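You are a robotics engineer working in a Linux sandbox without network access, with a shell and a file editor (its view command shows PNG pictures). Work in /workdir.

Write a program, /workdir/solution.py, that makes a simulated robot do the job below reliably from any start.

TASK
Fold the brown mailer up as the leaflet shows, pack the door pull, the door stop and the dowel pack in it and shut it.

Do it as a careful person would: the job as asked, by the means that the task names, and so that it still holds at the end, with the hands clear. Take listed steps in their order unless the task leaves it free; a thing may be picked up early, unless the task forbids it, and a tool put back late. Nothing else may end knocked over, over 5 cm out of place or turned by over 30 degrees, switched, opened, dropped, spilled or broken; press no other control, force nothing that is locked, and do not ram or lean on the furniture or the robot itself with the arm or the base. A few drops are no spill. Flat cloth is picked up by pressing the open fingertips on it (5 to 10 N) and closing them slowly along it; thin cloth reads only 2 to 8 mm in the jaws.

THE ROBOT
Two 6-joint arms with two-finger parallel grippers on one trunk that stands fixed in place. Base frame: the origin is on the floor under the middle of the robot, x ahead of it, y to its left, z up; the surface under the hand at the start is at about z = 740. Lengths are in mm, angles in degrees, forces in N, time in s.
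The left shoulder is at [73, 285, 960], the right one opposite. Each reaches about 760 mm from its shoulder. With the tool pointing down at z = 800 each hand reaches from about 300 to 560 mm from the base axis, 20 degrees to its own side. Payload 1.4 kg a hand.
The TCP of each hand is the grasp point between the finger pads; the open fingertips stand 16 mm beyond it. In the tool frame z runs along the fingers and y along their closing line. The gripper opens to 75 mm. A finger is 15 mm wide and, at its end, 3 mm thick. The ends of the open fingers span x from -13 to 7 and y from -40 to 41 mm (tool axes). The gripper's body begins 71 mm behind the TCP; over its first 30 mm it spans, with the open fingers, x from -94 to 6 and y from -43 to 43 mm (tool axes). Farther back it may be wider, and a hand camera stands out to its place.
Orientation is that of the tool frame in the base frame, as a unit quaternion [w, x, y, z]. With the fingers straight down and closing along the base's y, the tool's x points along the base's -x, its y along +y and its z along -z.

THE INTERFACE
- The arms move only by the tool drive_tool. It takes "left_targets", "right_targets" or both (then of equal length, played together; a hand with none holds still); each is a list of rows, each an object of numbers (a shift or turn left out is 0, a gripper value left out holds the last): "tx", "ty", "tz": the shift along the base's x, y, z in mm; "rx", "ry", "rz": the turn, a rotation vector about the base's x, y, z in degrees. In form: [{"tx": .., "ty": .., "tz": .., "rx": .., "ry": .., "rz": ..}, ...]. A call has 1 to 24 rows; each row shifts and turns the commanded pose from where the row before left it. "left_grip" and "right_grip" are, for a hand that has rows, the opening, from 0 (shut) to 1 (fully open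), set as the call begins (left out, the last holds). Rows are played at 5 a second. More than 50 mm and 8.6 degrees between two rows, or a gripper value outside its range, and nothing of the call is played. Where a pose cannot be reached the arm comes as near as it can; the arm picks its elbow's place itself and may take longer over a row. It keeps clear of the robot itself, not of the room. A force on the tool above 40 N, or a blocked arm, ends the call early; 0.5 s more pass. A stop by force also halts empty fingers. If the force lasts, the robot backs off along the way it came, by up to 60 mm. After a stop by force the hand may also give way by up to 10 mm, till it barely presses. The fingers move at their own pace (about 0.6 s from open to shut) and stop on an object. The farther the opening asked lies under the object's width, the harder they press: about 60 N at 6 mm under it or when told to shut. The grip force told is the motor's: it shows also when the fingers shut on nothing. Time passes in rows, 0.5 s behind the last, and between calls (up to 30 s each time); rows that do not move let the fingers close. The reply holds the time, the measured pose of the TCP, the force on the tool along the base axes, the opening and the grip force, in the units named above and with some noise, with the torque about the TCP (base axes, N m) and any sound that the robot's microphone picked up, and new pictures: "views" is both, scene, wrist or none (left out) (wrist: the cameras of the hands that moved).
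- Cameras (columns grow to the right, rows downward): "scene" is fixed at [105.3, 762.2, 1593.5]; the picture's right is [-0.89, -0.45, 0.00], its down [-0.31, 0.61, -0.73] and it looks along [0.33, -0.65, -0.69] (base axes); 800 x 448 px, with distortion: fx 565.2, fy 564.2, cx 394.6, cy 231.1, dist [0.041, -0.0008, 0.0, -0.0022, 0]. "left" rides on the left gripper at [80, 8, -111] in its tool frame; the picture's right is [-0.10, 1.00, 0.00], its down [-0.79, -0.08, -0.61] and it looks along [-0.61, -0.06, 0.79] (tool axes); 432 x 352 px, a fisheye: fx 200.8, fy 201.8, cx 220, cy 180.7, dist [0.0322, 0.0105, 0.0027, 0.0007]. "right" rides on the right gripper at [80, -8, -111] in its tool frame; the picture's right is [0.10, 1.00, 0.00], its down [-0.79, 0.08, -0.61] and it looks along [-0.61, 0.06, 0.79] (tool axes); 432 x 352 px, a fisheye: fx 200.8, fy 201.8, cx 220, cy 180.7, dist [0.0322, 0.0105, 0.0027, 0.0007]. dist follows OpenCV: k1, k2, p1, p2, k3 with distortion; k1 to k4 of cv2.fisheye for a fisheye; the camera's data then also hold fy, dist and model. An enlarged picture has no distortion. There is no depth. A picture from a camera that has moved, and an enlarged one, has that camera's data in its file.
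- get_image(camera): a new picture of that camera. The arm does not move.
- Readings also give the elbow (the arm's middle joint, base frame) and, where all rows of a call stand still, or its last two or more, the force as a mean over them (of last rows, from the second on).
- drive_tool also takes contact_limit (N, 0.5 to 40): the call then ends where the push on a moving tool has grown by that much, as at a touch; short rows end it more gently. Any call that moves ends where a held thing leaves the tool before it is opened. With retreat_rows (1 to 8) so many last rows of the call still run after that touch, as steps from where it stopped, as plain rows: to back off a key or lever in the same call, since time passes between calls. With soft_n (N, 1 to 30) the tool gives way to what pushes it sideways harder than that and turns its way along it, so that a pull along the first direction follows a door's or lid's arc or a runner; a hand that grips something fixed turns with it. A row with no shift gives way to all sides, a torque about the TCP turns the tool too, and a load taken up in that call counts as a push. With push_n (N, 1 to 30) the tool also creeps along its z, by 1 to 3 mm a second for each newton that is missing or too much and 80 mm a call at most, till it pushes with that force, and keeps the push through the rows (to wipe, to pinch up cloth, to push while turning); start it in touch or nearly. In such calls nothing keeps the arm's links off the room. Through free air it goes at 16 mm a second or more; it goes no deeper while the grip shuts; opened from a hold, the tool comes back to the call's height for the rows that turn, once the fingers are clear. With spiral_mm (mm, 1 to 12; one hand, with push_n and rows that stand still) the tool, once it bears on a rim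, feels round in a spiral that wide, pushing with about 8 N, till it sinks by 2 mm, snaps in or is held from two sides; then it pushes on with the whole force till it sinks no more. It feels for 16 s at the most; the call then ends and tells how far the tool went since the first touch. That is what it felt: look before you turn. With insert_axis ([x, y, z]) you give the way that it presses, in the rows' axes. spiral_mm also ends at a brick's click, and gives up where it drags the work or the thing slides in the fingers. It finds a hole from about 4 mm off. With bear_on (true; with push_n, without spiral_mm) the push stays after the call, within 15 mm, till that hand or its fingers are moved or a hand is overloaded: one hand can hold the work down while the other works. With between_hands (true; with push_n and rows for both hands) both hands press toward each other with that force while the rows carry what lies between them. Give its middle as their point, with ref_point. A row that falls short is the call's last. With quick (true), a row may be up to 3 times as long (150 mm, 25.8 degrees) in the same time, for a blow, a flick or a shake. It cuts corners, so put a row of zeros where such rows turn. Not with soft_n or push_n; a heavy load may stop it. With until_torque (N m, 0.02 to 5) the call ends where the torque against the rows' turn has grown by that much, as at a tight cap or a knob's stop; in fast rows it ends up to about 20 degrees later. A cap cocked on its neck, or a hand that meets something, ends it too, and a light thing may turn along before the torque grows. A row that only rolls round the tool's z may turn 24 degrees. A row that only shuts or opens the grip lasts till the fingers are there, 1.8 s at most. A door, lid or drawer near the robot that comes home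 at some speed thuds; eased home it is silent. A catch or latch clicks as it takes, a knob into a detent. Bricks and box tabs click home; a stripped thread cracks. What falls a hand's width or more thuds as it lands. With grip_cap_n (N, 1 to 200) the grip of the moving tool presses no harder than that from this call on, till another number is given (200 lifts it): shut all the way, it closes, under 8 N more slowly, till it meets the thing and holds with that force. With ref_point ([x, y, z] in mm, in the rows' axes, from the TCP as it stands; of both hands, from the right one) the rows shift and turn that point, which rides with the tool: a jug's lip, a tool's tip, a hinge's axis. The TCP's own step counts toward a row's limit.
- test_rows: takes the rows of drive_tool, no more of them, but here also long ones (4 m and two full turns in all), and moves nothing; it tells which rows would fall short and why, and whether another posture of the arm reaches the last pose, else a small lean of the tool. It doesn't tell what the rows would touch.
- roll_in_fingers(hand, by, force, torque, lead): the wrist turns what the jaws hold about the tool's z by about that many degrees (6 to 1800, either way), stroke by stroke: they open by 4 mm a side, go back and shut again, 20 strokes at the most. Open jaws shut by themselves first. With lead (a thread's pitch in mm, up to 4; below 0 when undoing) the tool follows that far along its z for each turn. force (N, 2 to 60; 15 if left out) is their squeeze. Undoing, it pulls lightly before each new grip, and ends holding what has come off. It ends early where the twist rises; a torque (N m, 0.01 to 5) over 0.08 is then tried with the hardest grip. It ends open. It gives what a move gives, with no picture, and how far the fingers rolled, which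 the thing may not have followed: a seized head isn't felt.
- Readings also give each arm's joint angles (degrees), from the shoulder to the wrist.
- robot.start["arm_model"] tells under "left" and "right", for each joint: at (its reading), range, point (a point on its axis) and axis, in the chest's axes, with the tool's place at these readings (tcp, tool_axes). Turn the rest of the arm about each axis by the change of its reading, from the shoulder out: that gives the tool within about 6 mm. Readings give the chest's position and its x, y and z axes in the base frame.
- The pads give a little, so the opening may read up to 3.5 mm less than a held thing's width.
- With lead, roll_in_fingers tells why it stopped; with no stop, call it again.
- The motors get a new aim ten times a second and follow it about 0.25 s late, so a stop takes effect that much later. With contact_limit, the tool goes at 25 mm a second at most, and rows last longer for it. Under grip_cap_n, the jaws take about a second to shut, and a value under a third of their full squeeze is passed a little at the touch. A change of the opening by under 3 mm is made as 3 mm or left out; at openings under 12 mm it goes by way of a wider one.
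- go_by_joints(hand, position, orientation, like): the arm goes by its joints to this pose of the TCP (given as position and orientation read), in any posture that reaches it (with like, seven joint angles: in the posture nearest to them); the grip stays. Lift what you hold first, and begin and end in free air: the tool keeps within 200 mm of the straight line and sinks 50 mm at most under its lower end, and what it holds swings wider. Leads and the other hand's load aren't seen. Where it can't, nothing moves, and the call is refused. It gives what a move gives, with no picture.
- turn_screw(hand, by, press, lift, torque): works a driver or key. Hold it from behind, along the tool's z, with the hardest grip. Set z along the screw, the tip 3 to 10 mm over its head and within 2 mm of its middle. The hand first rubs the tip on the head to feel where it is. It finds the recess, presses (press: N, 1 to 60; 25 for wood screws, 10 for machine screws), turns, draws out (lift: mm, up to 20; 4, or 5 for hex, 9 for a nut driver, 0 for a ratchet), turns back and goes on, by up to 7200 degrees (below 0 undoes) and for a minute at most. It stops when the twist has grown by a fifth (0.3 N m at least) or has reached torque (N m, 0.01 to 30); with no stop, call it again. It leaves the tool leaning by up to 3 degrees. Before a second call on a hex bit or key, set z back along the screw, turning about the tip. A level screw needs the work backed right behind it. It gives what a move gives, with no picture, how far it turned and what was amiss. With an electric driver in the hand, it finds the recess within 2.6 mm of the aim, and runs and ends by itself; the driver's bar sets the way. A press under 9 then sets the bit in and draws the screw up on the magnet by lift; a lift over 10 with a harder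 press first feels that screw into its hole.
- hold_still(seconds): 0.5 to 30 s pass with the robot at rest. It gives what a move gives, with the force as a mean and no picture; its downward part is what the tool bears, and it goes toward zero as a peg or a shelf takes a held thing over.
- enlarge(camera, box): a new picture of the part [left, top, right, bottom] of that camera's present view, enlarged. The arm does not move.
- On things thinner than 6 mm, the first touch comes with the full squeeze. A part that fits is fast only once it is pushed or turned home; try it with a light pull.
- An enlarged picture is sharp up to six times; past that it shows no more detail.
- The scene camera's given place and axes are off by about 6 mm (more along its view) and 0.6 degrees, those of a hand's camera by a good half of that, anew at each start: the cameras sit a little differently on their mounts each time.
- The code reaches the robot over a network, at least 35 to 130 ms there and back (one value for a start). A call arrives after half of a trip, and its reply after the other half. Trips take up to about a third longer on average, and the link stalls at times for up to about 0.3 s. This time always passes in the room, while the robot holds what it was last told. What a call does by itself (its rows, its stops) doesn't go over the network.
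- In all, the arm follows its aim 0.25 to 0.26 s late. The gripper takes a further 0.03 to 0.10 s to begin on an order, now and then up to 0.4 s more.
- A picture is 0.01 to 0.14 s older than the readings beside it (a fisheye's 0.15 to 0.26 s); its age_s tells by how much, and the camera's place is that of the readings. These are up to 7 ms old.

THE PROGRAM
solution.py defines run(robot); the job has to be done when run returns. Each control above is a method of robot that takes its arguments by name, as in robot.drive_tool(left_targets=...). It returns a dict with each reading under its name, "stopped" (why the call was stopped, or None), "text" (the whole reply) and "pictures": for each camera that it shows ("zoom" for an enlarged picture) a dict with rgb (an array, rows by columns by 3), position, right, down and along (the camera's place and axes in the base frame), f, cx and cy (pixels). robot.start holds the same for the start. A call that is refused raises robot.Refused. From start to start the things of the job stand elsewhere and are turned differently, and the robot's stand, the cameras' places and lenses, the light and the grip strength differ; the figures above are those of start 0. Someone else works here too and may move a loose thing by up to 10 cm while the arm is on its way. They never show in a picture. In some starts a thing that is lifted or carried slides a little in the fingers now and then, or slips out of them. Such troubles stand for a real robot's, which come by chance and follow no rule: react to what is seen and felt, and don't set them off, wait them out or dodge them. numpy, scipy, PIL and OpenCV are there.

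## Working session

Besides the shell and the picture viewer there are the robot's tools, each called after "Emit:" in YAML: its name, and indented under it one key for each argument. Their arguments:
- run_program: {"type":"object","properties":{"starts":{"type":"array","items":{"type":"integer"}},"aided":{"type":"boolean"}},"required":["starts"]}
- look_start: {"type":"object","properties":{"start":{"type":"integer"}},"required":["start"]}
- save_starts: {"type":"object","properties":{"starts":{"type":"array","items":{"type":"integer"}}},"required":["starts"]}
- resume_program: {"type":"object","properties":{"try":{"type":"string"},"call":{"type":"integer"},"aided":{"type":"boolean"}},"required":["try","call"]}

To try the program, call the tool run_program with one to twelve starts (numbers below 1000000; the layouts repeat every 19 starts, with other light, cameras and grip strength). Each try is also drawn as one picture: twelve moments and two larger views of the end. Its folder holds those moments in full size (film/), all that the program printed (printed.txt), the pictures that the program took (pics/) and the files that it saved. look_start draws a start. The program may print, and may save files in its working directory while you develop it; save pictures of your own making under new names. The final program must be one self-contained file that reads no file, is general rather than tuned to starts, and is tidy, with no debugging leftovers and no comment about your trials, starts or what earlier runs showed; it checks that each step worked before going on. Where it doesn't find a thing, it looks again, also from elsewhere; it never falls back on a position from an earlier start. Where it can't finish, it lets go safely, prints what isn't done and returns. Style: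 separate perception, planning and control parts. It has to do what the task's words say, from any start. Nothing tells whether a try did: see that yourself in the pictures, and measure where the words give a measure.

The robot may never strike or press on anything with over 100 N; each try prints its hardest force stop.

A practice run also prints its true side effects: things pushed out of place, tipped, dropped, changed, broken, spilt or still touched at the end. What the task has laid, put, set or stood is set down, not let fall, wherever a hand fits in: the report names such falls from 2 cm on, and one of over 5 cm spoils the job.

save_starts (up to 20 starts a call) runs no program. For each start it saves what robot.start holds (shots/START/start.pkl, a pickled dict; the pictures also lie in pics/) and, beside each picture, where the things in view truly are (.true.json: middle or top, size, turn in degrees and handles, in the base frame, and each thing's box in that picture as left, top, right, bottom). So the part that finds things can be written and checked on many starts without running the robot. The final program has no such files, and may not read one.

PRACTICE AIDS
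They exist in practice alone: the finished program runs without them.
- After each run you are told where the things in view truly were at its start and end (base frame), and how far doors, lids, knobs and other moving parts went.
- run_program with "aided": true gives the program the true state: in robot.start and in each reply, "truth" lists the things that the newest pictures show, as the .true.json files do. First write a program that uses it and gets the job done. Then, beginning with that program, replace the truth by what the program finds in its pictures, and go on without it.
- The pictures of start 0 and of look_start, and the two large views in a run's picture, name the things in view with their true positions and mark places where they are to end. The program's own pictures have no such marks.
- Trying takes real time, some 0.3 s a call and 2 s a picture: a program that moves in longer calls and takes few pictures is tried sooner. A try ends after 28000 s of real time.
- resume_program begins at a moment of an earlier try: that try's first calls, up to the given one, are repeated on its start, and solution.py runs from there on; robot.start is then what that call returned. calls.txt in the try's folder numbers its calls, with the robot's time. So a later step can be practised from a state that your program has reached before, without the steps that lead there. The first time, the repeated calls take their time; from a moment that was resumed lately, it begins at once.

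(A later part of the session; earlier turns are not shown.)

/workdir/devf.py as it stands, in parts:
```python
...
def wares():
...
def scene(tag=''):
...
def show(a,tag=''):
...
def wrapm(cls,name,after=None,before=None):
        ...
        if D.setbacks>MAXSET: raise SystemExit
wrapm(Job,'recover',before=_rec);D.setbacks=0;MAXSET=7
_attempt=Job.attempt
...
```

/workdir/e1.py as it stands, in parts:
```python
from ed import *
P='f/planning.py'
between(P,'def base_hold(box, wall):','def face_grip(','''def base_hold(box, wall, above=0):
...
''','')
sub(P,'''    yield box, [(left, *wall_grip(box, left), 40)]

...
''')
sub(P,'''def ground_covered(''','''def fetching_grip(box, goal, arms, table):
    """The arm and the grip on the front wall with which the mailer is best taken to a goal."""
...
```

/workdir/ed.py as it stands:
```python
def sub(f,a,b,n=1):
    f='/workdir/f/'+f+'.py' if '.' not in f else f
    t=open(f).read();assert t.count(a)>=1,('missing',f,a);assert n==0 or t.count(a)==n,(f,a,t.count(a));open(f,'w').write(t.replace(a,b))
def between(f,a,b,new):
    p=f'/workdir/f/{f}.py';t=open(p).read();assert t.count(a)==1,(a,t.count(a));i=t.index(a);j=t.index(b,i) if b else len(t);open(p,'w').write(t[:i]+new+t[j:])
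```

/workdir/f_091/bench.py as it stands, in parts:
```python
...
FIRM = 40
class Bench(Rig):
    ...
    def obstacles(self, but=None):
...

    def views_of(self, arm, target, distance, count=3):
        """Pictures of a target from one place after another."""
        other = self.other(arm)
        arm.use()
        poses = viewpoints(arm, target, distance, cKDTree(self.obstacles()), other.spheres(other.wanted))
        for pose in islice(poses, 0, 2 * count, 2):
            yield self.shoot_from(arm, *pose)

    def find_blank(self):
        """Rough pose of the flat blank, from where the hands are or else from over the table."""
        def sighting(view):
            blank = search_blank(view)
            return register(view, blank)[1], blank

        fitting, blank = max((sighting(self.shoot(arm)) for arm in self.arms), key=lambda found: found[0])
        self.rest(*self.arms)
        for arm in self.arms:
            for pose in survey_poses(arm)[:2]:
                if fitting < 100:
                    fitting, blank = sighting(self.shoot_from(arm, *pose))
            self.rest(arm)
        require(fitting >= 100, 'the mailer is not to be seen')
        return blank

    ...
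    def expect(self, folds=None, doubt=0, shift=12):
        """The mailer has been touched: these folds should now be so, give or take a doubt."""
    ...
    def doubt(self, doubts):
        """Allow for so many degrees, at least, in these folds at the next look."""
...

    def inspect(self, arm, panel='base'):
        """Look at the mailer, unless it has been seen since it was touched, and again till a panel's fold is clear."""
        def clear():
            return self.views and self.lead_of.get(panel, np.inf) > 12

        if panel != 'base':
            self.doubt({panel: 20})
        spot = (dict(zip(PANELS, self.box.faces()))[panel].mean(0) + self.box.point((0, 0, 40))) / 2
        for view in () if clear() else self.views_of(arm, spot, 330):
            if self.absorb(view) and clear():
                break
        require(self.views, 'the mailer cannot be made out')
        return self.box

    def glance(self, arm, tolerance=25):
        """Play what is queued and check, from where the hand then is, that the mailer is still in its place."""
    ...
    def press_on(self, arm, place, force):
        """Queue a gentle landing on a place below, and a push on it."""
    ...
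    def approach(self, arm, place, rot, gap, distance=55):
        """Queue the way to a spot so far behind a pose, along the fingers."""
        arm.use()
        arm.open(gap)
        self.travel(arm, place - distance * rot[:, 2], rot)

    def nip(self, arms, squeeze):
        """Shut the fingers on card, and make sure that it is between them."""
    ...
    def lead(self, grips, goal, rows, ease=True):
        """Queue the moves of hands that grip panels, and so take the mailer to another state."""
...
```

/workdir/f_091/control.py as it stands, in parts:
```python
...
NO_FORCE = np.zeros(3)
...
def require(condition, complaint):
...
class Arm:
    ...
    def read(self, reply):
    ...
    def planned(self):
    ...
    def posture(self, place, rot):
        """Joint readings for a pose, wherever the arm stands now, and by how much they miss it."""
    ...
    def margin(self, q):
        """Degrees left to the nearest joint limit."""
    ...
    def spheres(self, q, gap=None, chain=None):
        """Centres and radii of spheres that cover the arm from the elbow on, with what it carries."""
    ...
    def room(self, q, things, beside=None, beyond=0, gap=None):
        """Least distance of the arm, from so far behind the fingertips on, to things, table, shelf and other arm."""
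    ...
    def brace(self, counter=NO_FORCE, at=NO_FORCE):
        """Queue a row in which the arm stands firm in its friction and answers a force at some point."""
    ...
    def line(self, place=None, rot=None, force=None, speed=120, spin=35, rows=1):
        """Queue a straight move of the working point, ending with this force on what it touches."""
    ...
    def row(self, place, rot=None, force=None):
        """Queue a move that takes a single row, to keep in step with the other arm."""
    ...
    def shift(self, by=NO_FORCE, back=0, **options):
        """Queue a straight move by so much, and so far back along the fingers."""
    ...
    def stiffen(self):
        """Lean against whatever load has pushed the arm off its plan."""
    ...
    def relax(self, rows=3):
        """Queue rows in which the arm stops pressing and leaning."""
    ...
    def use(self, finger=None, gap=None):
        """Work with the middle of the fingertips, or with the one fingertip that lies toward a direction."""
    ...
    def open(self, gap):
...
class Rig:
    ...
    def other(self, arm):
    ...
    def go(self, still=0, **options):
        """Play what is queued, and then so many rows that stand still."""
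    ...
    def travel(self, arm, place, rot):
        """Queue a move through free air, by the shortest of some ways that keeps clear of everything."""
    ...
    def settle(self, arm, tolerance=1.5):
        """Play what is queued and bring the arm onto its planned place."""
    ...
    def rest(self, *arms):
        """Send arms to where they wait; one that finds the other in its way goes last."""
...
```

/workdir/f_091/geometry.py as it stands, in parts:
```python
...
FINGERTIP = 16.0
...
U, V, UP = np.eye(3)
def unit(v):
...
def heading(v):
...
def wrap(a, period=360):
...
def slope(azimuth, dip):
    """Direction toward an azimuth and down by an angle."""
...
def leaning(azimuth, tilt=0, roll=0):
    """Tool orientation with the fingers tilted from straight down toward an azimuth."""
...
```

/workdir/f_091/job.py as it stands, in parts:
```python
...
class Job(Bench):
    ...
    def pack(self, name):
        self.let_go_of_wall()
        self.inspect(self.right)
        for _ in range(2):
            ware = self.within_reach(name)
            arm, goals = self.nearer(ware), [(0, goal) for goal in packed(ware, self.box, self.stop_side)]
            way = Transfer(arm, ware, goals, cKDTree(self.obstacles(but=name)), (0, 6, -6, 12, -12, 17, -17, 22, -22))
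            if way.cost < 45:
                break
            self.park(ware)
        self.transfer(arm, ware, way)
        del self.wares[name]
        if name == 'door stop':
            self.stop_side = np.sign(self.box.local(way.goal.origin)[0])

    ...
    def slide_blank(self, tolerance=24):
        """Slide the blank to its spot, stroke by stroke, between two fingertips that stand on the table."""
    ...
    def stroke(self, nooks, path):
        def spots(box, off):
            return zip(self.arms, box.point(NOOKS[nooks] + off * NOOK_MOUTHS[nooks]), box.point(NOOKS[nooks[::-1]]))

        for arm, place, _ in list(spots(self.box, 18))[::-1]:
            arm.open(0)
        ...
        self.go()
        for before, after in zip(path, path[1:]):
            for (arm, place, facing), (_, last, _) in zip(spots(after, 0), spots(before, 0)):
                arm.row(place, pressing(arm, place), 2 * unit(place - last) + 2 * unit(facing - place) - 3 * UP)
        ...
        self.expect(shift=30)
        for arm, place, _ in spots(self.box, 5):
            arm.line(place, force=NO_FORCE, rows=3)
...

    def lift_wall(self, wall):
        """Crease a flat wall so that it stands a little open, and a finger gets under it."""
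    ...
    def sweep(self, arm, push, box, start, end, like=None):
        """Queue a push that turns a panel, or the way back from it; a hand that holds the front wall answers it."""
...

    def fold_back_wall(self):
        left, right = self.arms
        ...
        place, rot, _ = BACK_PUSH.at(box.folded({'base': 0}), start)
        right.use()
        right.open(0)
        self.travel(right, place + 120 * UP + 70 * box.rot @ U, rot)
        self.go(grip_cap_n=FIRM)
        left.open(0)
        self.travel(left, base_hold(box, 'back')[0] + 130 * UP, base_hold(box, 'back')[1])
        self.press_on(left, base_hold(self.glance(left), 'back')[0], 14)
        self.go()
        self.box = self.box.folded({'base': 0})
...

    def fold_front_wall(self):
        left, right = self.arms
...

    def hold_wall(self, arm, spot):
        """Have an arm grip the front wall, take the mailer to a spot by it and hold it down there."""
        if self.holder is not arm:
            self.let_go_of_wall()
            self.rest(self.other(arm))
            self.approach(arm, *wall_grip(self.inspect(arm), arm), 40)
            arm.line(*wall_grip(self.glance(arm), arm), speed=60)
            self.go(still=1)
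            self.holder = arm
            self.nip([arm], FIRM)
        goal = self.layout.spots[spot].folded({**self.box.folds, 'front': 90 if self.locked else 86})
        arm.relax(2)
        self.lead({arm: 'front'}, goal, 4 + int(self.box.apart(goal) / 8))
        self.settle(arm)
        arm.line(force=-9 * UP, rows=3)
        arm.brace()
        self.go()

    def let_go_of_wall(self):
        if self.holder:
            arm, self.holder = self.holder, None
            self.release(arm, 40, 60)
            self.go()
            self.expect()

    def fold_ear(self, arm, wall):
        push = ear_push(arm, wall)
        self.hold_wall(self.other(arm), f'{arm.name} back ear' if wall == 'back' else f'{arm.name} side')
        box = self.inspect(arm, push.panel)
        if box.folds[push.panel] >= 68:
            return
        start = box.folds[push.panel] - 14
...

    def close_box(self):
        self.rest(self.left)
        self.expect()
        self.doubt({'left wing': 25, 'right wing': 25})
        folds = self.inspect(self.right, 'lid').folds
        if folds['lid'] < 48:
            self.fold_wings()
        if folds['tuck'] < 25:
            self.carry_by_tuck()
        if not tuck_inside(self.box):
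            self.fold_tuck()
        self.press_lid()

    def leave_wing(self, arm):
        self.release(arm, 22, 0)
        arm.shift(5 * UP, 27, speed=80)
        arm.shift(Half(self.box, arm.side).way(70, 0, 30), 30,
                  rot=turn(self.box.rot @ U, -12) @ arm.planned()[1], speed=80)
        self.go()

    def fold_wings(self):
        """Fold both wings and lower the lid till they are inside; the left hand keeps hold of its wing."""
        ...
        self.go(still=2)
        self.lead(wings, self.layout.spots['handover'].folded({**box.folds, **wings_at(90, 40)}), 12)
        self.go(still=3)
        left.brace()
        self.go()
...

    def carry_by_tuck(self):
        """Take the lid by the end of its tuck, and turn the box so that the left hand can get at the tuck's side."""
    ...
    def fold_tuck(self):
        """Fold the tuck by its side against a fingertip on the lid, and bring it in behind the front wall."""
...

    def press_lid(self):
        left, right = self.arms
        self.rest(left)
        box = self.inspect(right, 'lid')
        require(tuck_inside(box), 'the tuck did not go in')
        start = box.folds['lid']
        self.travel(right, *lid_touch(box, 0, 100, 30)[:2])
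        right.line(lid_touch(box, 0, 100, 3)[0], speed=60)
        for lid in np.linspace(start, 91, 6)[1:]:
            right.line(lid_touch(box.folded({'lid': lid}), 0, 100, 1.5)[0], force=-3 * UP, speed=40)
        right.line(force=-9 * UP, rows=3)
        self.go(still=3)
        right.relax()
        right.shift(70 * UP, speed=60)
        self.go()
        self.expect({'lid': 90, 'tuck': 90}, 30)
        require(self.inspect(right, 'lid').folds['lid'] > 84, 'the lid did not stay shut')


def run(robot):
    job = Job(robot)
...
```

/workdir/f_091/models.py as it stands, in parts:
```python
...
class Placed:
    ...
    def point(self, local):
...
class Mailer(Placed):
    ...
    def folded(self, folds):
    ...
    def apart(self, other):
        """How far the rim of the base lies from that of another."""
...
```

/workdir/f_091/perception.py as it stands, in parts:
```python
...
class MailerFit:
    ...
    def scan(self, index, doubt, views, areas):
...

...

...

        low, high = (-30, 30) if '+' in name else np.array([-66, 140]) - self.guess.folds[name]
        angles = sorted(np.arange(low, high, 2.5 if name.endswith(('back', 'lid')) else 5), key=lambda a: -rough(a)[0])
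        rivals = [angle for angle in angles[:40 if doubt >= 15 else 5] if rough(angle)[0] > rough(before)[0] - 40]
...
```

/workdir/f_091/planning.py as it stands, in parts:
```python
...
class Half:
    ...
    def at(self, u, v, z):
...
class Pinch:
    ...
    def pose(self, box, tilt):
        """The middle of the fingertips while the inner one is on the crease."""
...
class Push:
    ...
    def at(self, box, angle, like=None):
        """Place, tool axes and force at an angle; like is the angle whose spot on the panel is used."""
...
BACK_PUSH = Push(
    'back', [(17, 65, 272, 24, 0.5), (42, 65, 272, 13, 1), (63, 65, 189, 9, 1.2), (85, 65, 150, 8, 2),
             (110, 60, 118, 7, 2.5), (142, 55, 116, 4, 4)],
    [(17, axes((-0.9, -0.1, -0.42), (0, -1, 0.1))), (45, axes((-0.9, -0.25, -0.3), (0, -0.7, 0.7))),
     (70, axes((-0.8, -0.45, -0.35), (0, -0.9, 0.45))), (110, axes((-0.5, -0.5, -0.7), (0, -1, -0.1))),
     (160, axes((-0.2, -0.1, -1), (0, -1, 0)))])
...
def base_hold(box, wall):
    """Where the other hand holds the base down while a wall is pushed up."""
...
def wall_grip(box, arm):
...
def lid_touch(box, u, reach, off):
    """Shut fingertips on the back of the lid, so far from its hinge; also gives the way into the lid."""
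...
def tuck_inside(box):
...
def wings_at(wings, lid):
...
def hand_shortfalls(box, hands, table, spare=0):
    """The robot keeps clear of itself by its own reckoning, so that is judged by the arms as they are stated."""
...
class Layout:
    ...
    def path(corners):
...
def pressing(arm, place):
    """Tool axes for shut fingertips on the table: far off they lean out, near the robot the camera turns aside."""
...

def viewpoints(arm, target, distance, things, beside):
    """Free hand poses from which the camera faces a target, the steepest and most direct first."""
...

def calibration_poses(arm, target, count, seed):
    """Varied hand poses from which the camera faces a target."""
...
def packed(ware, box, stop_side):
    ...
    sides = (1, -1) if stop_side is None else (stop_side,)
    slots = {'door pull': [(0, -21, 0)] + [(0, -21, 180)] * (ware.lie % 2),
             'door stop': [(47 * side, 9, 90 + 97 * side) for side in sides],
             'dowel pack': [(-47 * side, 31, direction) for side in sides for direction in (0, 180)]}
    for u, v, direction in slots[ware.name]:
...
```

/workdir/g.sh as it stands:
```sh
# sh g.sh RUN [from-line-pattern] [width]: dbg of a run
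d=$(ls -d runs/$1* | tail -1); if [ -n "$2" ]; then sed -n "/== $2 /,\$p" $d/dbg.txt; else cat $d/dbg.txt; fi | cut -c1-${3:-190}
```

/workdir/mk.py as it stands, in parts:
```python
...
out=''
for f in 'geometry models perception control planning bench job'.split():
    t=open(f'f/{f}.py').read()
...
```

```bash
cd /workdir && python3 - <<'EOF'
t=open('e1.py').read()
t=t.replace("P='f/planning.py'","P='planning'")
i=t.index("sub(P,'''    yield box, [(left, *wall_grip");j=t.index("sub(P,'''def ground_covered")
t=t[:i]+t[j:]
open('e1.py','w').write(t)
EOF
python3 e1.py && cat > e2.py <<'EOF'
from ed import *
J='job'
# stroke
between(J,"        for before, after in zip(path, path[1:]):\n            for (arm, place, facing), (_, last, _)","        for arm, place, _ in spots(self.box, 5):",'''        pulls, rests = dict.fromkeys(self.arms, 2), {arm: arm.planned()[0] - arm.pose()[0] for arm in self.arms}
        for i, (before, after) in enumerate(zip(path, path[1:])):
            ways = {}
            for (arm, place, facing), (_, last, _) in zip(spots(after, 0), spots(before, 0)):
                ways[arm] = unit(place - last)
                arm.row(place, pressing(arm, place), pulls[arm] * ways[arm] + 2 * unit(facing - place) - 3 * UP)
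            if i % 3 == 2:
                self.go()
                self.box = self.box.at(after.x, after.y, after.yaw)
                for arm, way in ways.items():
                    lag = (arm.planned()[0] - arm.pose()[0] - rests[arm]) @ way
                    pulls[arm] = np.clip(pulls[arm] + 0.13 * lag, 0, 12)
        self.go(still=2)
        self.box = self.box.at(after.x, after.y, after.yaw)
        self.expect(shift=30)
''')
between(J,"    def fold_back_wall(self):","    def fold_front_wall(self):",'''    def hold_base(self, arm, wall, force):
        """Land a fingertip on the base and hold it down; a base that is tipped up is pressed flat."""
        arm.use()
        arm.open(0)
        self.travel(arm, *base_hold(self.box, wall, 85))
        box = self.glance(arm)
        arm.line(*base_hold(box, wall, 12), speed=70)
        arm.line(*base_hold(box, wall), speed=20)
        for tip in np.linspace(box.folds['base'], 0, 1 + int(box.folds['base'] / 3))[1:]:
            arm.line(*base_hold(box.folded({'base': tip}), wall), -2 * UP, speed=30)
        arm.line(base_hold(box.folded({'base': 0}), wall)[0], force=-force * UP, rows=5)
        self.go(grip_cap_n=FIRM)

    def fold_back_wall(self):
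        left, right = self.arms
        if self.inspect(right).folds['back'] >= 76:
            return
        for wall, least in (('front', 10), ('back', 8)):
            if self.box.folds[wall] < least:
                self.lift_wall(wall)
        self.slide_blank(70)
        box = self.box
        place, rot, _ = BACK_PUSH.at(box.folded({'base': 0}), box.folds['back'])
        right.use()
        right.open(0)
        self.travel(right, place + 120 * UP + 70 * box.rot @ U, rot)
        self.go(grip_cap_n=FIRM)
        self.hold_base(left, 'back', 18)
        if self.box.folds['base'] > 4:
            self.box = self.box.folded({'base': 0})
            self.expect({'back': self.box.folds['back']}, 10, 8)
        self.doubts.pop('base+back', None)
        box = self.glance(right, 45)
        start = box.folds['back']
        place, rot, _ = BACK_PUSH.at(box, start)
        right.line(place + 70 * box.rot @ U, rot)
        right.line(place, speed=60)
        self.sweep(right, BACK_PUSH, box, start, 127)
        for angle, force in ((135, 3), (143, 7), (149, 12), (154, 16)):
            place, rot, into = BACK_PUSH.at(box, angle)
            right.line(place, rot, force * unit(unit(into) - 2 * UP), rows=3)
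        self.go(still=5)
        for _ in range(6):
            right.stiffen()
            right.brace()
            self.go(still=3)
        right.line(*BACK_PUSH.at(box, 140), rows=4)
        self.sweep(right, BACK_PUSH, box, 140, 70, like=110)
        right.shift(box.rot @ (120, 40, 60), force=NO_FORCE)
        self.go()
        self.expect({'back': 86}, 25, 20)
        self.doubt({'left back ear': 30, 'right back ear': 30})
        left.relax()
        left.shift(40 * UP, speed=80)
        left.shift(20 * UP, 50)
        self.go()
        self.rest(left)
        require(self.inspect(right, 'back').folds['back'] >= 76, 'the back wall did not stay up')

''')
sub(J,'''        right.use()
        right.open(0)
        self.travel(right, box.point((55, -5, 70)), base_hold(box, 'front')[1])
        box = self.glance(right)
        self.press_on(right, base_hold(box, 'front')[0], 15)
        self.go()
        left.line(place, speed=50)
''','''        self.hold_base(right, 'front', 15)
        box = self.box
        left.line(place, speed=50)
''')
between(J,"    def hold_wall(self, arm, spot):","    def let_go_of_wall(self):",'''    def hold_wall(self, arm, spot):
        """Have an arm grip the front wall, take the mailer to a spot by it and hold it down there."""
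        if self.holder is not arm:
            self.let_go_of_wall()
            self.rest(self.other(arm))
            box = self.inspect(arm)
            if sum(hand_shortfalls(box, [(arm, *wall_grip(box, arm), 40)], self.table)) > 12:
                self.grip_wall(*fetching_grip(box, self.layout.spots[spot].folded(box.folds), self.arms, self.table))
                self.carry_to(spot)
                self.let_go_of_wall()
            self.grip_wall(arm)
        self.carry_to(spot)
        arm.line(force=-9 * UP, rows=3)
        arm.brace()
        self.go()

    def grip_wall(self, arm, way=None):
        self.rest(self.other(arm))
        self.approach(arm, *wall_grip(self.inspect(arm), arm, way), 40)
        arm.line(*wall_grip(self.glance(arm), arm, way), speed=60)
        self.go(still=1)
        self.holder = arm
        self.nip([arm], FIRM)

    def carry_to(self, spot):
        goal = self.layout.spots[spot].folded({**self.box.folds, 'front': 90 if self.locked else 86})
        self.holder.relax(2)
        self.lead({self.holder: 'front'}, goal, 4 + int(self.box.apart(goal) / 8))
        self.settle(self.holder)

''')
B='bench'
sub(B,'''        """Queue the way to a spot so far behind a pose, along the fingers."""
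        arm.use()
        arm.open(gap)
        self.travel(arm, place - distance * rot[:, 2], rot)
''','''        """Queue the way to a spot so far behind a pose, along the fingers, or less far if that is out of reach."""
        arm.use()
        arm.open(gap)
        spots = [place - part * distance * rot[:, 2] for part in (1, 0.8, 0.6)]
        self.travel(arm, min(spots, key=lambda spot: max(3, arm.posture(spot, rot)[1])), rot)
''')
EOF
python3 e2.py && sh g.sh 091_start19 19 | cut -c1-200 | grep -v '   true' | head -30
```

```text
[452] == 19 shut the lid  t=1075 cpu=55
[454] see Lw/2 Rw/37 lid/62 q 0.94 460 9 -94 d [-0.3  4.6] -0.5 
[455] SETBACK the left arm cannot reach there ['close_box:2556', 'fold_wings:2575', 'approach:1989', 'travel:1246']
[455]  l tip [-447.8 -242.4  217.7] err [-0.1 -4.8 -2.3] [-0.3  0.1  0.3] gap 21.3
[455]  r tip [183.5  74.1 199.6] err [3.  1.1 0.2] [-0.3 -0.3 -0.6] gap 33.3
[456]  TRUE 455 9 -93.1 tilt 0 back=89 front=90 Lt=90 Rbe=90 Ri=89 Ro=90 Rt=90
[462] see lid/56 tuck/1 Rw/33 Lw/4 q 0.97 459 8 -94 d [0.6 3.8] -0.5 
[463] SETBACK the left arm cannot reach there ['close_box:2556', 'fold_wings:2575', 'approach:1989', 'travel:1246']
[463]  l tip [-448.7 -242.   217.9] err [-0.2 -5.2 -2.1] [-0.3  0.1  0.4] gap 21.3
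[463]  r tip [183.4  72.7 200.6] err [ 2.9 -0.1  1.1] [-0.4 -0.4 -0.4] gap 33.3
[464]  TRUE 455 9 -93.1 tilt 0 back=89 front=90 Lt=90 Rbe=90 Ri=89 Ro=90 Rt=90
[469] see lid/55 tuck/0 Rw/33 Lw/2 q 0.97 459 8 -93 d [0.6 4. ] -0.4 
[473] see lid/118 tuck/1 Rw/29 Lw/24 q 0.89 460 7 -94 d [1.4 4.6] -0.5 Lw=4(0)
[484] see tuck/18 q 0.93 530 18 -87 d [-0.3  2.5] 0.4 lid=40(39) tuck=5(-0) Rw=93(88) Lw=89(90)
[531] see lid/22 tuck/23 q 0.93 581 -183 -74 d [3.2 2.1] -0.7 lid=96(67) tuck=79(102) Rw=93(89) Lw=89(89)
[535] see lid/14 tuck/29 q 0.27 0.86 611 -175 -74 d [3.6 2.9] -0.5 lid=57(85) tuck=130(94) Rw=93(89) Lw=94(89)
[535] SETBACK the lid did not stay shut ['close_box:2561', 'press_lid:2676']
[535]  l tip [-722.3 -160.9  220.2] err [-1.5  2.5  0.2] [0.7 0.6 0.2] gap 12.2
[535]  r tip [ -1.3 -84.7 235.1] err [ 4.  13.2  3.7] [ 3.4 -0.1 -0. ] gap 0.0
[536]  TRUE 607 -173 -73.1 tilt 0 front=89 Li=90 Lo=90 Lt=90 Lw=89 lid=85 Ri=89 Ro=90 Rt=90 tuck=94
[541] see lid/33 tuck/32 Rw/0 Lw/0 q 0.99 609 -176 -74 d [3.8 0.9] -0.6 lid=76(85) tuck=129(94) Rw=110 Lw=120(89)
[545] see lid/40 tuck/12 q 0.99 609 -176 -73 d [3.5 1.2] -0.4 lid=93(86) tuck=84(93) Rw=110 Lw=120(89)
[546]  TRUE 607 -173 -73.1 tilt 0 front=89 Li=90 Lo=90 Lt=90 Lw=89 lid=86 Ri=89 Ro=90 Rt=90 tuck=93
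[549] END t=1287
```

```bash
cd /workdir && cat > e3.py <<'EOF'
from ed import *
between('planning','def viewpoints(','def calibration_poses(','''def viewpoints(arm, target, distance, things, beside, facing=None):
    """Free hand poses from which the camera faces a target: first the steep ones, or low ones that face some way."""
    direct = heading(target - arm.base)
    wish = (68, direct) if facing is None else (20, facing)
    ways = product((68, 58, 46, 34, 22), direct + arm.side * np.array([0, 30, -30, 60, -60]))
    for dip, azimuth in sorted(ways, key=lambda way: abs(way[0] - wish[0]) + abs(wrap(way[1] - wish[1])) / 2):
        rot = leaning(azimuth, 71 - dip)
        place = target - distance * slope(azimuth, dip) + rot @ (-80, 0, 111 + FINGERTIP)
        q, miss = arm.posture(place, rot)
        if miss < 0.5 and arm.margin(q) > 3 and arm.room(q, things, beside) > 25:
            yield place, rot


''')
sub('bench','''    def views_of(self, arm, target, distance, count=3):''','''    def views_of(self, arm, target, distance, count=3, facing=None):''')
sub('bench','''cKDTree(self.obstacles()), other.spheres(other.wanted))
        for pose in islice''','''cKDTree(self.obstacles()), other.spheres(other.wanted), facing)
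        for pose in islice''')
sub('bench','''    def inspect(self, arm, panel='base'):''','''    def inspect(self, arm, panel='base', facing=None):''')
sub('bench','''self.views_of(arm, spot, 330):''','''self.views_of(arm, spot, 330, 3, facing):''')
sub('perception','''        low, high = (-30, 30) if '+' in name else np.array([-66, 140]) - self.guess.folds[name]
''','''        most = {'lid': 95, 'tuck': 120, 'wing': 105}.get(name.split()[-1], 140)
        low, high = (-30, 30) if '+' in name else np.array([-66, most]) - self.guess.folds[name]
''')
J='job'
between(J,"    def close_box(self):","    def leave_wing(self, arm):",'''    def close_box(self):
        self.expect()
        self.doubt({'left wing': 25, 'right wing': 25})
        folds = self.inspect_lid().folds
        if folds['lid'] < 48:
            self.bring_back('right side', 30)
            self.fold_wings()
        if folds['tuck'] < 25:
            self.carry_by_tuck()
        if not tuck_inside(self.box):
            self.fold_tuck()
        self.press_lid()

    def inspect_lid(self):
        """Look at the box from its side, since from the front an open lid has much the outline of a shut one."""
        return self.inspect(self.left, 'lid', facing=self.box.yaw)

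''')
between(J,"    def press_lid(self):","def run(robot):",'''    def press_lid(self):
        right, box = self.right, self.inspect_lid()
        require(tuck_inside(box), 'the tuck did not go in')
        start = min(box.folds['lid'] - 6, 70)
        self.travel(right, *lid_touch(box.folded({'lid': start}), 0, 100, 20)[:2])
        for lid in np.linspace(start, 91, 7):
            right.line(lid_touch(box.folded({'lid': lid}), 0, 100, 1.5)[0], force=-3 * UP, speed=40)
        right.line(force=-9 * UP, rows=3)
        self.go(still=3)
        right.relax()
        right.shift(70 * UP, speed=60)
        self.go()
        self.expect({'lid': 90, 'tuck': 90}, 30)
        require(self.inspect_lid().folds['lid'] > 86.5, 'the lid did not stay shut')


''')
sub(J,'''            if sum(hand_shortfalls(box, [(arm, *wall_grip(box, arm), 40)], self.table)) > 12:
                self.grip_wall(*fetching_grip(box, self.layout.spots[spot].folded(box.folds), self.arms, self.table))
                self.carry_to(spot)
                self.let_go_of_wall()
''','''            if sum(hand_shortfalls(box, [(arm, *wall_grip(box, arm), 40)], self.table)) > 12:
                self.bring_back(spot, 10)
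''')
sub(J,'''    def grip_wall(self, arm, way=None):''','''    def bring_back(self, spot, tolerance):
        """If the mailer is off a spot, take it there by whatever grip on the front wall is within reach."""
        goal = self.layout.spots[spot].folded(self.box.folds)
        if self.box.apart(goal) > tolerance:
            self.grip_wall(*fetching_grip(self.box, goal, self.arms, self.table))
            self.carry_to(spot)
            self.let_go_of_wall()
            self.rest(*self.arms)
            self.inspect(self.right)

    def grip_wall(self, arm, way=None):''')
sub(J,'''        self.inspect(self.right)
        for _ in range(2):
''','''        self.inspect(self.right)
        self.bring_back('right side', 50)
        for _ in range(2):
''')
sub(J,'''        self.lead(wings, self.layout.spots['handover'].folded({**box.folds, **wings_at(90, 40)}), 12)
        self.go(still=3)
''','''        for arm in self.arms:
            arm.shift(4 * UP, rows=3)
        self.lead(wings, self.layout.spots['handover'].folded({**box.folds, **wings_at(90, 40)}), 16)
        for arm in self.arms:
            arm.shift(-4 * UP, rows=3)
        self.go(still=3)
''')
EOF
python3 e3.py && cat > x1.py <<'EOF'
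wrapm(Job,'carry_by_tuck',before=lambda s:(scene('pre-tuck'),wares()) and 0,after=lambda s,*a:(scene('carried'),wares()))
wrapm(Job,'press_lid',before=lambda s:(scene('pre-press'),wares()) and 0)
EOF
python3 mk.py 091_start32:19 x1.py
```

```text
resume 091_start32 call 401
```

Emit:
resume_program:
  try: "091_start32"
  call: 401
  aided: true

```text
start 32: the program ran to its end; ended at 1163 s after 79 calls; force stops 0; side effects: none; picture: runs/094_start32/film.png
truly, at the start (base frame, mm): brown mailer middle [391.0, -43.0, 741.0], turned -131.0 degrees; door pull middle [493.0, 400.0, 748.0], turned -93.0 degrees; brown mailer inside top [394.0, -46.0, 743.0], turned -131.0 degrees; door stop middle [296.0, -409.0, 748.0], turned -58.0 degrees; dowel pack middle [652.0, -384.0, 748.0], turned -60.0 degrees; brown mailer right back ear middle [377.0, -209.0, 741.0], turned to 0.0 degrees (shut 90.0, open 0.0); brown mailer front wall middle [315.0, 23.0, 741.0], turned to 0.0 degrees (shut 90.0, open 0.0); brown mailer left front ear middle [405.0, 123.0, 741.0], turned to -0.0 degrees (shut 90.0, open 0.0); brown mailer right wall top middle [268.0, -182.0, 741.0], turned to 0.0 degrees (shut 90.0, open 0.0); brown mailer right inner wall middle [242.0, -211.0, 741.0], turned to 0.0 degrees (shut 90.0, open 0.0); brown mailer right outer wall middle [295.0, -152.0, 741.0], turned to 0.0 degrees (shut 90.0, open 0.0); brown mailer right lid wing middle [458.0, -268.0, 741.0], turned to 0.0 degrees (shut 90.0, open 0.0); brown mailer left outer wall middle [486.0, 66.0, 741.0], turned to 0.0 degrees (shut 90.0, open 0.0); brown mailer right front ear middle [228.0, -78.0, 741.0], turned to -0.0 degrees (shut 90.0, open 0.0); brown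 mailer left wall top middle [513.0, 96.0, 741.0], turned to 0.0 degrees (shut 90.0, open 0.0); brown mailer back wall middle [466.0, -109.0, 741.0], turned to -0.0 degrees (shut 90.0, open 0.0)
truly, at the end (base frame, mm): brown mailer front wall middle [513.0, -204.0, 778.0], turned to 89.2 degrees (shut 90.0, open 0.0); brown mailer tuck flap middle [516.0, -203.0, 777.0], turned to 88.6 degrees (shut 90.0, open 0.0); brown mailer right wall top middle [603.0, -288.0, 815.0], turned to 89.2 degrees (shut 90.0, open 0.0); brown mailer right lid wing middle [602.0, -280.0, 785.0], turned to 89.2 degrees (shut 90.0, open 0.0); brown mailer right outer wall middle [604.0, -291.0, 778.0], turned to 89.6 degrees (shut 90.0, open 0.0); brown mailer right inner wall middle [602.0, -284.0, 779.0], turned to 90.2 degrees (shut 90.0, open 0.0)
truly, parts that move: brown mailer right back ear turns from 90 (shut) to 0 (open) degrees: 0 at the start, -43.3 to 150 on the way, 89.6 at the end; brown mailer front wall turns from 90 (shut) to 0 (open) degrees: 0 at the start, 0 to 140.4 on the way, 89.2 at the end; brown mailer left front ear turns from 90 (shut) to 0 (open) degrees: -0 at the start, -11.1 to 151.4 on the way, 89.6 at the end; brown mailer right wall top turns from 90 (shut) to 0 (open) degrees: 0 at the start, 0 to 99.3 on the way, 89.2 at the end; brown mailer right inner wall turns from 90 (shut) to 0 (open) degrees: 0 at the start, 0 to 110.5 on the way, 90.2 at the end; brown mailer right outer wall turns from 90 (shut) to 0 (open) degrees: 0 at the start, 0 to 90.3 on the way, 89.6 at the end; brown mailer right lid wing turns from 90 (shut) to 0 (open) degrees: 0 at the start, -9.4 to 95.9 on the way, 89.2 at the end; brown mailer left outer wall turns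 from 90 (shut) to 0 (open) degrees: 0 at the start, 0 to 90.3 on the way, 89.6 at the end
The mailer is folded, packed and shut.
```

```bash
cd /workdir && sh g.sh 094 | cut -c1-170
```

```text
[401] == 19 shut the lid  t=0 cpu=0
[403] see Lw/26 Rw/4 lid/102 q 0.90 440 22 -87 d [-1.   1.4] 0.8 Rw=-6
[410] see Lw/54 Rw/10 lid/138 q 0.90 441 21 -87 d [-0.1  2.6] 0.6 Rw=-8(0)
[421] pre-tuck TRUE 522 16 -85.5 tilt 0 front=90 Lbe=90 Lfe=90 Li=90 Lo=90 Lt=90 Lw=89 lid=39 Rt=89 Rw=88
[421]    true door pull [486.5  20.7 751. ] yaw -85.0 tilt 0 in box [ -7.1 -35.5  11. ] 0.0
[421]    true door stop [525.2 -17.7 752. ] yaw 110.0 tilt 0 in box [34.1  0.  12. ] -165.0
[421]    true dowel pack [554.9  62.1 751. ] yaw 95.0 tilt 0 in box [-43.   35.9  11. ] -180.0
[423] see tuck/25 q 0.93 525 17 -86 d [-0.5  2.7] -0.3 lid=41(39) Rw=93(88) Lw=90(89)
[431] carried TRUE 584 -175 -68.5 tilt 0 back=91 front=90 Li=90 Lt=90 Lw=89 lid=74 Ri=90 Ro=90 Rt=89 Rw=89 tuck=5
[431]    true door pull [ 547.6 -182.9  751. ] yaw -68.0 tilt 0 in box [ -6.1 -36.4  11. ] 0.0
[431]    true door stop [ 595.4 -208.3  752. ] yaw 128.0 tilt 0 in box [35.1 -1.2 12. ] -164.0
[431]    true dowel pack [ 601.2 -122.4  752. ] yaw 112.0 tilt 0 in box [-42.8  35.6  12. ] -180.0
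[468] pre-press TRUE 572 -190 -74.5 tilt 0 back=91 front=89 Li=90 Lo=90 Lt=89 Lw=89 lid=61 Ri=90 Rt=89 Rw=89 tuck=104
[468]    true door pull [ 537.5 -193.8  752. ] yaw -74.0 tilt 1 in box [ -5.5 -33.8  12. ] 0.0
[468]    true door stop [ 580.2 -224.2  751. ] yaw 122.0 tilt 0 in box [35.2 -0.7 11. ] -164.0
[468]    true dowel pack [ 595.  -139.3  751. ] yaw 106.0 tilt 0 in box [-42.7  36.2  11. ] -180.0
[470] see lid/46 tuck/14 q 0.95 574 -189 -75 d [-0.4  3.1] -0.2 lid=61(61) tuck=106(104) Rw=93(89) Lw=89(89)
[475] see lid/37 tuck/0 q 0.97 574 -189 -75 d [-0.3  2.7] -0.3 lid=88(91) tuck=91(89) Rw=93(89) Lw=89(89)
[476]  TRUE 572 -190 -74.5 tilt 0 back=91 front=89 Li=90 Lo=90 Lt=89 Lw=89 lid=91 Ri=90 Ro=90 Rt=89 Rw=89 tuck=89
[476]    true door pull [ 537.5 -193.8  752. ] yaw -74.0 tilt 1 in box [ -5.5 -33.8  12. ] 0.0
[476]    true door stop [ 579.2 -224.2  751. ] yaw 122.0 tilt 0 in box [34.9 -1.7 11. ] -164.0
[476]    true dowel pack [ 594.  -139.3  751. ] yaw 106.0 tilt 0 in box [-43.   35.2  11. ] -180.0
[480] END t=1163
```

View /workdir/runs/094_start32/film.png

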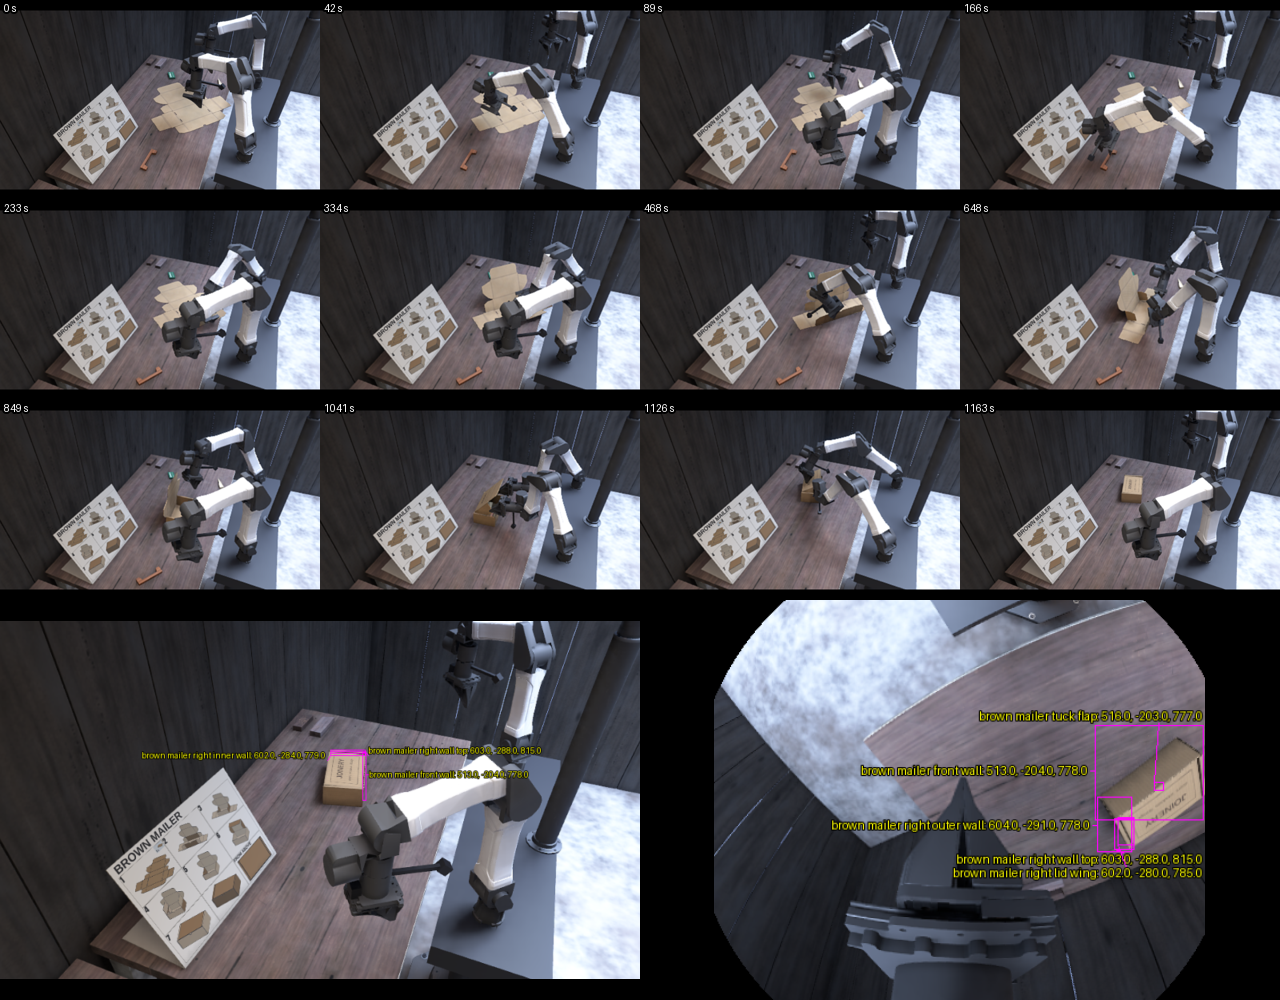

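```bash
cd /workdir && cat > e4.py <<'EOF'
from ed import *
sub('planning',"[(0, -21, 0)] + [(0, -21, 180)]","[(0, -19, 0)] + [(0, -19, 180)]")
sub('planning',"(47 * side, 9, 90 + 97 * side)","(41 * side, 10, 90 + 100 * side)")
sub('planning',"(-47 * side, 31, direction)","(-46 * side, 31, direction)")
sub('job','''        self.go(still=3)
        right.relax()
        right.shift(70 * UP, speed=60)
        self.go()
        self.expect({'lid': 90, 'tuck': 90}, 30)
        require(self.inspect_lid().folds['lid'] > 86.5, 'the lid did not stay shut')
''','''        self.go(still=3)
        short = right.pose()[0][2] - right.planned()[0][2]
        right.relax()
        right.shift(70 * UP, speed=60)
        self.go()
        self.expect({'lid': 90, 'tuck': 90}, 30)
        require(short < 6, 'the lid does not go down')
        require(self.inspect_lid().folds['lid'] > 83, 'the lid did not stay shut')
''')
sub('devf.py',"wrapm(Job,'recover',before=_rec)","""def _rel(s,*a,**k):
    if _sys._getframe(2).f_code.co_name=='press_lid':show(s,'lid press')
wrapm(Arm,'relax',before=_rel)
wrapm(Job,'recover',before=_rec)""")
EOF
python3 e4.py; cat > x2.py <<'EOF'
def _go(s,r,x,*a,**k):
    f=_sys._getframe(2).f_code.co_name
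    if f in('fold_back_wall','hold_base') and k.get('still')!=3:
        scene(f);[show(a) for a in s.arms]
wrapm(Job,'go',_go)
EOF
python3 mk.py 091_start28:8 until=9 x2.py
```

```text
resume 091_start28 call 195
```

Emit:
resume_program:
  try: "091_start28"
  call: 195
  aided: true

```text
start 28: the program ran to its end; ended at 545 s after 39 calls; force stops 0; side effects: none; picture: runs/095_start28/film.png
truly, at the start (base frame, mm): brown mailer middle [402.0, 36.0, 741.0], turned 24.0 degrees; door pull middle [512.0, 413.0, 748.0], turned -178.0 degrees; brown mailer inside top [400.0, 40.0, 743.0], turned 24.0 degrees; door stop middle [385.0, -252.0, 748.0], turned -24.0 degrees; dowel pack middle [632.0, -178.0, 748.0], turned -175.0 degrees; brown mailer left front ear middle [320.0, -109.0, 741.0], turned to -0.0 degrees (shut 90.0, open 0.0); brown mailer left outer wall middle [269.0, -23.0, 741.0], turned to -0.0 degrees (shut 90.0, open 0.0); brown mailer left wall top middle [233.0, -39.0, 741.0], turned to 0.0 degrees (shut 90.0, open 0.0); brown mailer left inner wall middle [197.0, -55.0, 741.0], turned to 0.0 degrees (shut 90.0, open 0.0); brown mailer front wall middle [443.0, -55.0, 741.0], turned to 0.0 degrees (shut 90.0, open 0.0); brown mailer lid middle [320.0, 218.0, 741.0], turned to -0.0 degrees (shut 90.0, open 0.0); brown mailer back wall middle [361.0, 128.0, 741.0], turned to -0.0 degrees (shut 90.0, open 0.0); brown mailer left lid wing middle [207.0, 168.0, 741.0], turned to 0.0 degrees (shut 90.0, open 0.0); brown mailer left back ear middle [239.0, 72.0, 741.0], turned to 0.0 degrees (shut 90.0, open 0.0); brown mailer tuck flap middle [282.0, 305.0, 741.0], turned to -0.0 degrees (shut 90.0, open 0.0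); brown mailer right lid wing middle [434.0, 269.0, 741.0], turned to 0.0 degrees (shut 90.0, open 0.0)
truly, at the end (base frame, mm): brown mailer middle [409.0, -65.0, 741.0], turned -135.0 degrees; door pull middle [512.0, 413.0, 748.0], turned -178.0 degrees; brown mailer inside top [412.0, -68.0, 743.0], turned -135.0 degrees; door stop middle [250.0, -504.0, 748.0], turned 78.0 degrees; dowel pack middle [394.0, -546.0, 748.0], turned 144.0 degrees; brown mailer tuck flap middle [467.0, -124.0, 972.0], turned to 0.0 degrees (shut 90.0, open 0.0); brown mailer front wall middle [360.0, -16.0, 777.0], turned to 81.8 degrees (shut 90.0, open 0.0); brown mailer lid middle [461.0, -118.0, 877.0], turned to -1.3 degrees (shut 90.0, open 0.0); brown mailer left lid wing middle [550.0, -31.0, 877.0], turned to -1.2 degrees (shut 90.0, open 0.0); brown mailer left front ear middle [456.0, 78.0, 776.0], turned to -0.9 degrees (shut 90.0, open 0.0); brown mailer right lid wing middle [372.0, -205.0, 877.0], turned to 0.3 degrees (shut 90.0, open 0.0); brown mailer right front ear middle [265.0, -109.0, 776.0], turned to -0.9 degrees (shut 90.0, open 0.0); brown mailer back wall middle [455.0, -112.0, 778.0], turned to 86.3 degrees (shut 90.0, open 0.0); brown mailer left outer wall middle [512.0, 37.0, 741.0], turned to -0.0 degrees (shut 90.0, open 0.0); brown mailer right outer wall middle [306.0, -167.0, 741.0], turned to -0.0 degrees (shut 90.0, open 0.0); brown mailer left back ear middle [557.0, -29.0, 776.0], turned to -24.5 degrees (shut 90.0, open 0.0)
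truly, parts that move: brown mailer left front ear turns from 90 (shut) to 0 (open) degrees: -0 at the start, -8.5 to -0 on the way, -0.9 at the end; brown mailer left outer wall turns from 90 (shut) to 0 (open) degrees: -0 at the start, -0 to -0 on the way, -0 at the end; brown mailer left wall top turns from 90 (shut) to 0 (open) degrees: 0 at the start, 0 to 0.1 on the way, 0.1 at the end; brown mailer left inner wall turns from 90 (shut) to 0 (open) degrees: 0 at the start, 0 to 0 on the way, -0 at the end; brown mailer front wall turns from 90 (shut) to 0 (open) degrees: 0 at the start, 0 to 139.2 on the way, 81.8 at the end; brown mailer lid turns from 90 (shut) to 0 (open) degrees: -0 at the start, -15.6 to 3.7 on the way, -1.3 at the end; brown mailer back wall turns from 90 (shut) to 0 (open) degrees: -0 at the start, -0 to 153.5 on the way, 86.3 at the end; brown mailer left lid wing turns from 90 (shut) to 0 (open) degrees: 0 at the start, -8.7 to 0 on the way, -1.2 at the end
```

```bash
cd /workdir && sh g.sh 095 | cut -c1-170; python3 mk.py 091_start25:8 until=9 x2.py
```

```text
[195] == 8 fold the back wall up  t=0 cpu=0
[197] fold_back_wall TRUE 400 -52 -132.7 tilt 0 back=20
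[197]  l tip [-278.7 -469.3  220.7] err [ 4.1 -4.   0.7] [-0.3 -0.3  0.3] gap 0.0
[197]  r tip [135.  267.1 173.4] err [-0.  1. -2.] [-0.  -0.8 -0. ] gap 0.5
[199] see back/407 base+back/285 q 0.98 401 -52 -133 d [-0.4  1.1] 0.0 front=26(32) back=22(20)
[201] hold_base TRUE 403 -55 -132.7 tilt 0 back=20 front=29
[201]  l tip [-32.9 -45.8  -2. ] err [ 4.1 -4.8 -5. ] [-2.1 -0.3  0.1] gap 0.0
[201]  r tip [135.9 268.2 173. ] err [ 0.5  0.9 -2.4] [-0.4 -0.6 -0.2] gap 0.5
[203] see back/257 q 0.72 0.41 0.91 405 -60 -133 d [1.8 4.1] -0.2 front=24(29) back=22(20)
[207] fold_back_wall TRUE 404 -55 -132.7 tilt 0 back=146 front=28 Lbe=-27 Lw=-6 lid=-4 Rbe=-27
[207]  l tip [-35.4 -53.4  -2. ] err [ 4.4 -4.3 -5. ] [-1.9 -0.8 -0. ] gap 0.0
[207]  r tip [62.5 22.3 30.5] err [7.5 2.8 1.9] [ 0.5 -1.4 -0.5] gap 0.3
[215] fold_back_wall TRUE 404 -55 -132.7 tilt 0 back=90 front=28 Lbe=-24 Lfe=-2 Rbe=-24
[215]  l tip [-35.2 -53.4  -2. ] err [ 4.6 -4.3 -5. ] [-2. -1. -0.] gap 0.0
[215]  r tip [162.4 145.  105.2] err [-17.6  15.2  -4.3] [ 5.3  4.2 -1.2] gap 0.5
[217] fold_back_wall TRUE 405 -56 -132.7 tilt 0 back=90 front=28 Lfe=-2 Rbe=-24
[217]  l tip [-55.7 -73.8 104.4] err [-2.6  8.1  6.1] [1.7 0.7 0.5] gap 0.0
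[217]  r tip [166.  140.6 105.2] err [-14.   10.7  -4.2] [ 4.5  3.9 -0.5] gap 0.5
[221] see back/288 Lbe/2 Rbe/20 q 0.99 407 -55 -132 d [-1.9  0.7] 0.4 front=27(28) back=90(90) Rbe=-23(-24)
[221] == 9 fold the front wall up  t=499 cpu=8
[224] see back/275 Lbe/2 Rbe/39 q 0.90 406 -55 -132 d [-1.7  0.5] 0.5 front=25(28) back=90(89) Rbe=-23(-24)
[226] hold_base TRUE 405 -56 -132.7 tilt 0 back=87 front=28 Lbe=-24 Lfe=-2 Rbe=-24
[226]  l tip [ -56.8 -160.9   10.7] err [ 3.6 -3.9 -3.3] [-0.9 -0.4  0.1] gap 0.0
[226]  r tip [42.  26.6  2.6] err [ 4.   0.6 -0.4] [-0.1 -0.7 -0.7] gap 0.5
[234] see front/83 q 0.95 408 -58 -134 d [0.5 1. ] -0.6 front=78(82) back=84(86) Rbe=-23 Rw=7(0) Lbe=1(-24)
[234] cut short
resume 091_start25 call 202
```

Emit:
resume_program:
  try: "091_start25"
  call: 202
  aided: true

```text
start 25: the program ran to its end; ended at 640 s after 78 calls; force stops 2, the hardest at 40 N; side effects: none; picture: runs/096_start25/film.png
truly, at the start (base frame, mm): brown mailer middle [382.0, -18.0, 741.0], turned -46.0 degrees; door pull middle [469.0, 416.0, 748.0], turned -95.0 degrees; brown mailer inside top [385.0, -15.0, 743.0], turned -46.0 degrees; door stop middle [324.0, -284.0, 748.0], turned -139.0 degrees; dowel pack middle [658.0, -227.0, 748.0], turned 120.0 degrees; brown mailer left outer wall middle [281.0, 86.0, 741.0], turned to 0.0 degrees (shut 90.0, open 0.0); brown mailer left wall top middle [253.0, 115.0, 741.0], turned to 0.0 degrees (shut 90.0, open 0.0); brown mailer left back ear middle [359.0, 147.0, 741.0], turned to 0.0 degrees (shut 90.0, open 0.0); brown mailer left inner wall middle [225.0, 143.0, 741.0], turned to 0.0 degrees (shut 90.0, open 0.0); brown mailer left front ear middle [218.0, 9.0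, 741.0], turned to -0.0 degrees (shut 90.0, open 0.0); brown mailer left lid wing middle [438.0, 211.0, 741.0], turned to 0.0 degrees (shut 90.0, open 0.0); brown mailer back wall middle [454.0, 53.0, 741.0], turned to -0.0 degrees (shut 90.0, open 0.0); brown mailer front wall middle [310.0, -88.0, 741.0], turned to 0.0 degrees (shut 90.0, open 0.0); brown mailer lid middle [525.0, 122.0, 741.0], turned to -0.0 degrees (shut 90.0, open 0.0); brown mailer tuck flap middle [593.0, 189.0, 741.0], turned to -0.0 degrees (shut 90.0, open 0.0); brown mailer right back ear middle [547.0, -44.0, 741.0], turned to 0.0 degrees (shut 90.0, open 0.0)
truly, at the end (base frame, mm): brown mailer middle [384.0, -46.0, 741.0], turned -123.0 degrees; door pull middle [415.0, 481.0, 748.0], turned 57.0 degrees; brown mailer inside top [387.0, -48.0, 743.0], turned -123.0 degrees; door stop middle [320.0, -395.0, 748.0], turned 161.0 degrees; dowel pack middle [487.0, -459.0, 748.0], turned -170.0 degrees; brown mailer tuck flap middle [457.0, -94.0, 971.0], turned to -0.2 degrees (shut 90.0, open 0.0); brown mailer front wall middle [327.0, -8.0, 778.0], turned to 83.7 degrees (shut 90.0, open 0.0); brown mailer lid middle [449.0, -88.0, 876.0], turned to 0.1 degrees (shut 90.0, open 0.0); brown mailer left front ear middle [400.0, 104.0, 776.0], turned to -2.2 degrees (shut 90.0, open 0.0); brown mailer left lid wing middle [518.0, 15.0, 877.0], turned to -1.3 degrees (shut 90.0, open 0.0); brown mailer right front ear middle [253.0, -120.0, 776.0], turned to -2.2 degrees (shut 90.0, open 0.0); brown mailer right lid wing middle [381.0, -192.0, 877.0], turned to 0.1 degrees (shut 90.0, open 0.0); brown mailer back wall middle [441.0, -83.0, 778.0], turned to 84.2 degrees (shut 90.0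, open 0.0); brown mailer left outer wall middle [463.0, 76.0, 741.0], turned to -0.0 degrees (shut 90.0, open 0.0); brown mailer left back ear middle [522.0, 21.0, 775.0], turned to -22.9 degrees (shut 90.0, open 0.0); brown mailer right outer wall middle [305.0, -167.0, 741.0], turned to -0.0 degrees (shut 90.0, open 0.0)
truly, parts that move: brown mailer left outer wall turns from 90 (shut) to 0 (open) degrees: 0 at the start, 0 to 0 on the way, -0 at the end; brown mailer left wall top turns from 90 (shut) to 0 (open) degrees: 0 at the start, 0 to 0.1 on the way, 0 at the end; brown mailer left back ear turns from 90 (shut) to 0 (open) degrees: 0 at the start, -46.3 to 0 on the way, -22.9 at the end; brown mailer left inner wall turns from 90 (shut) to 0 (open) degrees: 0 at the start, 0 to 0 on the way, -0 at the end; brown mailer left front ear turns from 90 (shut) to 0 (open) degrees: -0 at the start, -15.3 to -0 on the way, -2.2 at the end; brown mailer left lid wing turns from 90 (shut) to 0 (open) degrees: 0 at the start, -7.3 to 0 on the way, -1.3 at the end; brown mailer back wall turns from 90 (shut) to 0 (open) degrees: -0 at the start, -0 to 151.6 on the way, 84.2 at the end; brown mailer front wall turns from 90 (shut) to 0 (open) degrees: 0 at the start, 0 to 142.4 on the way, 83.7 at the end
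```

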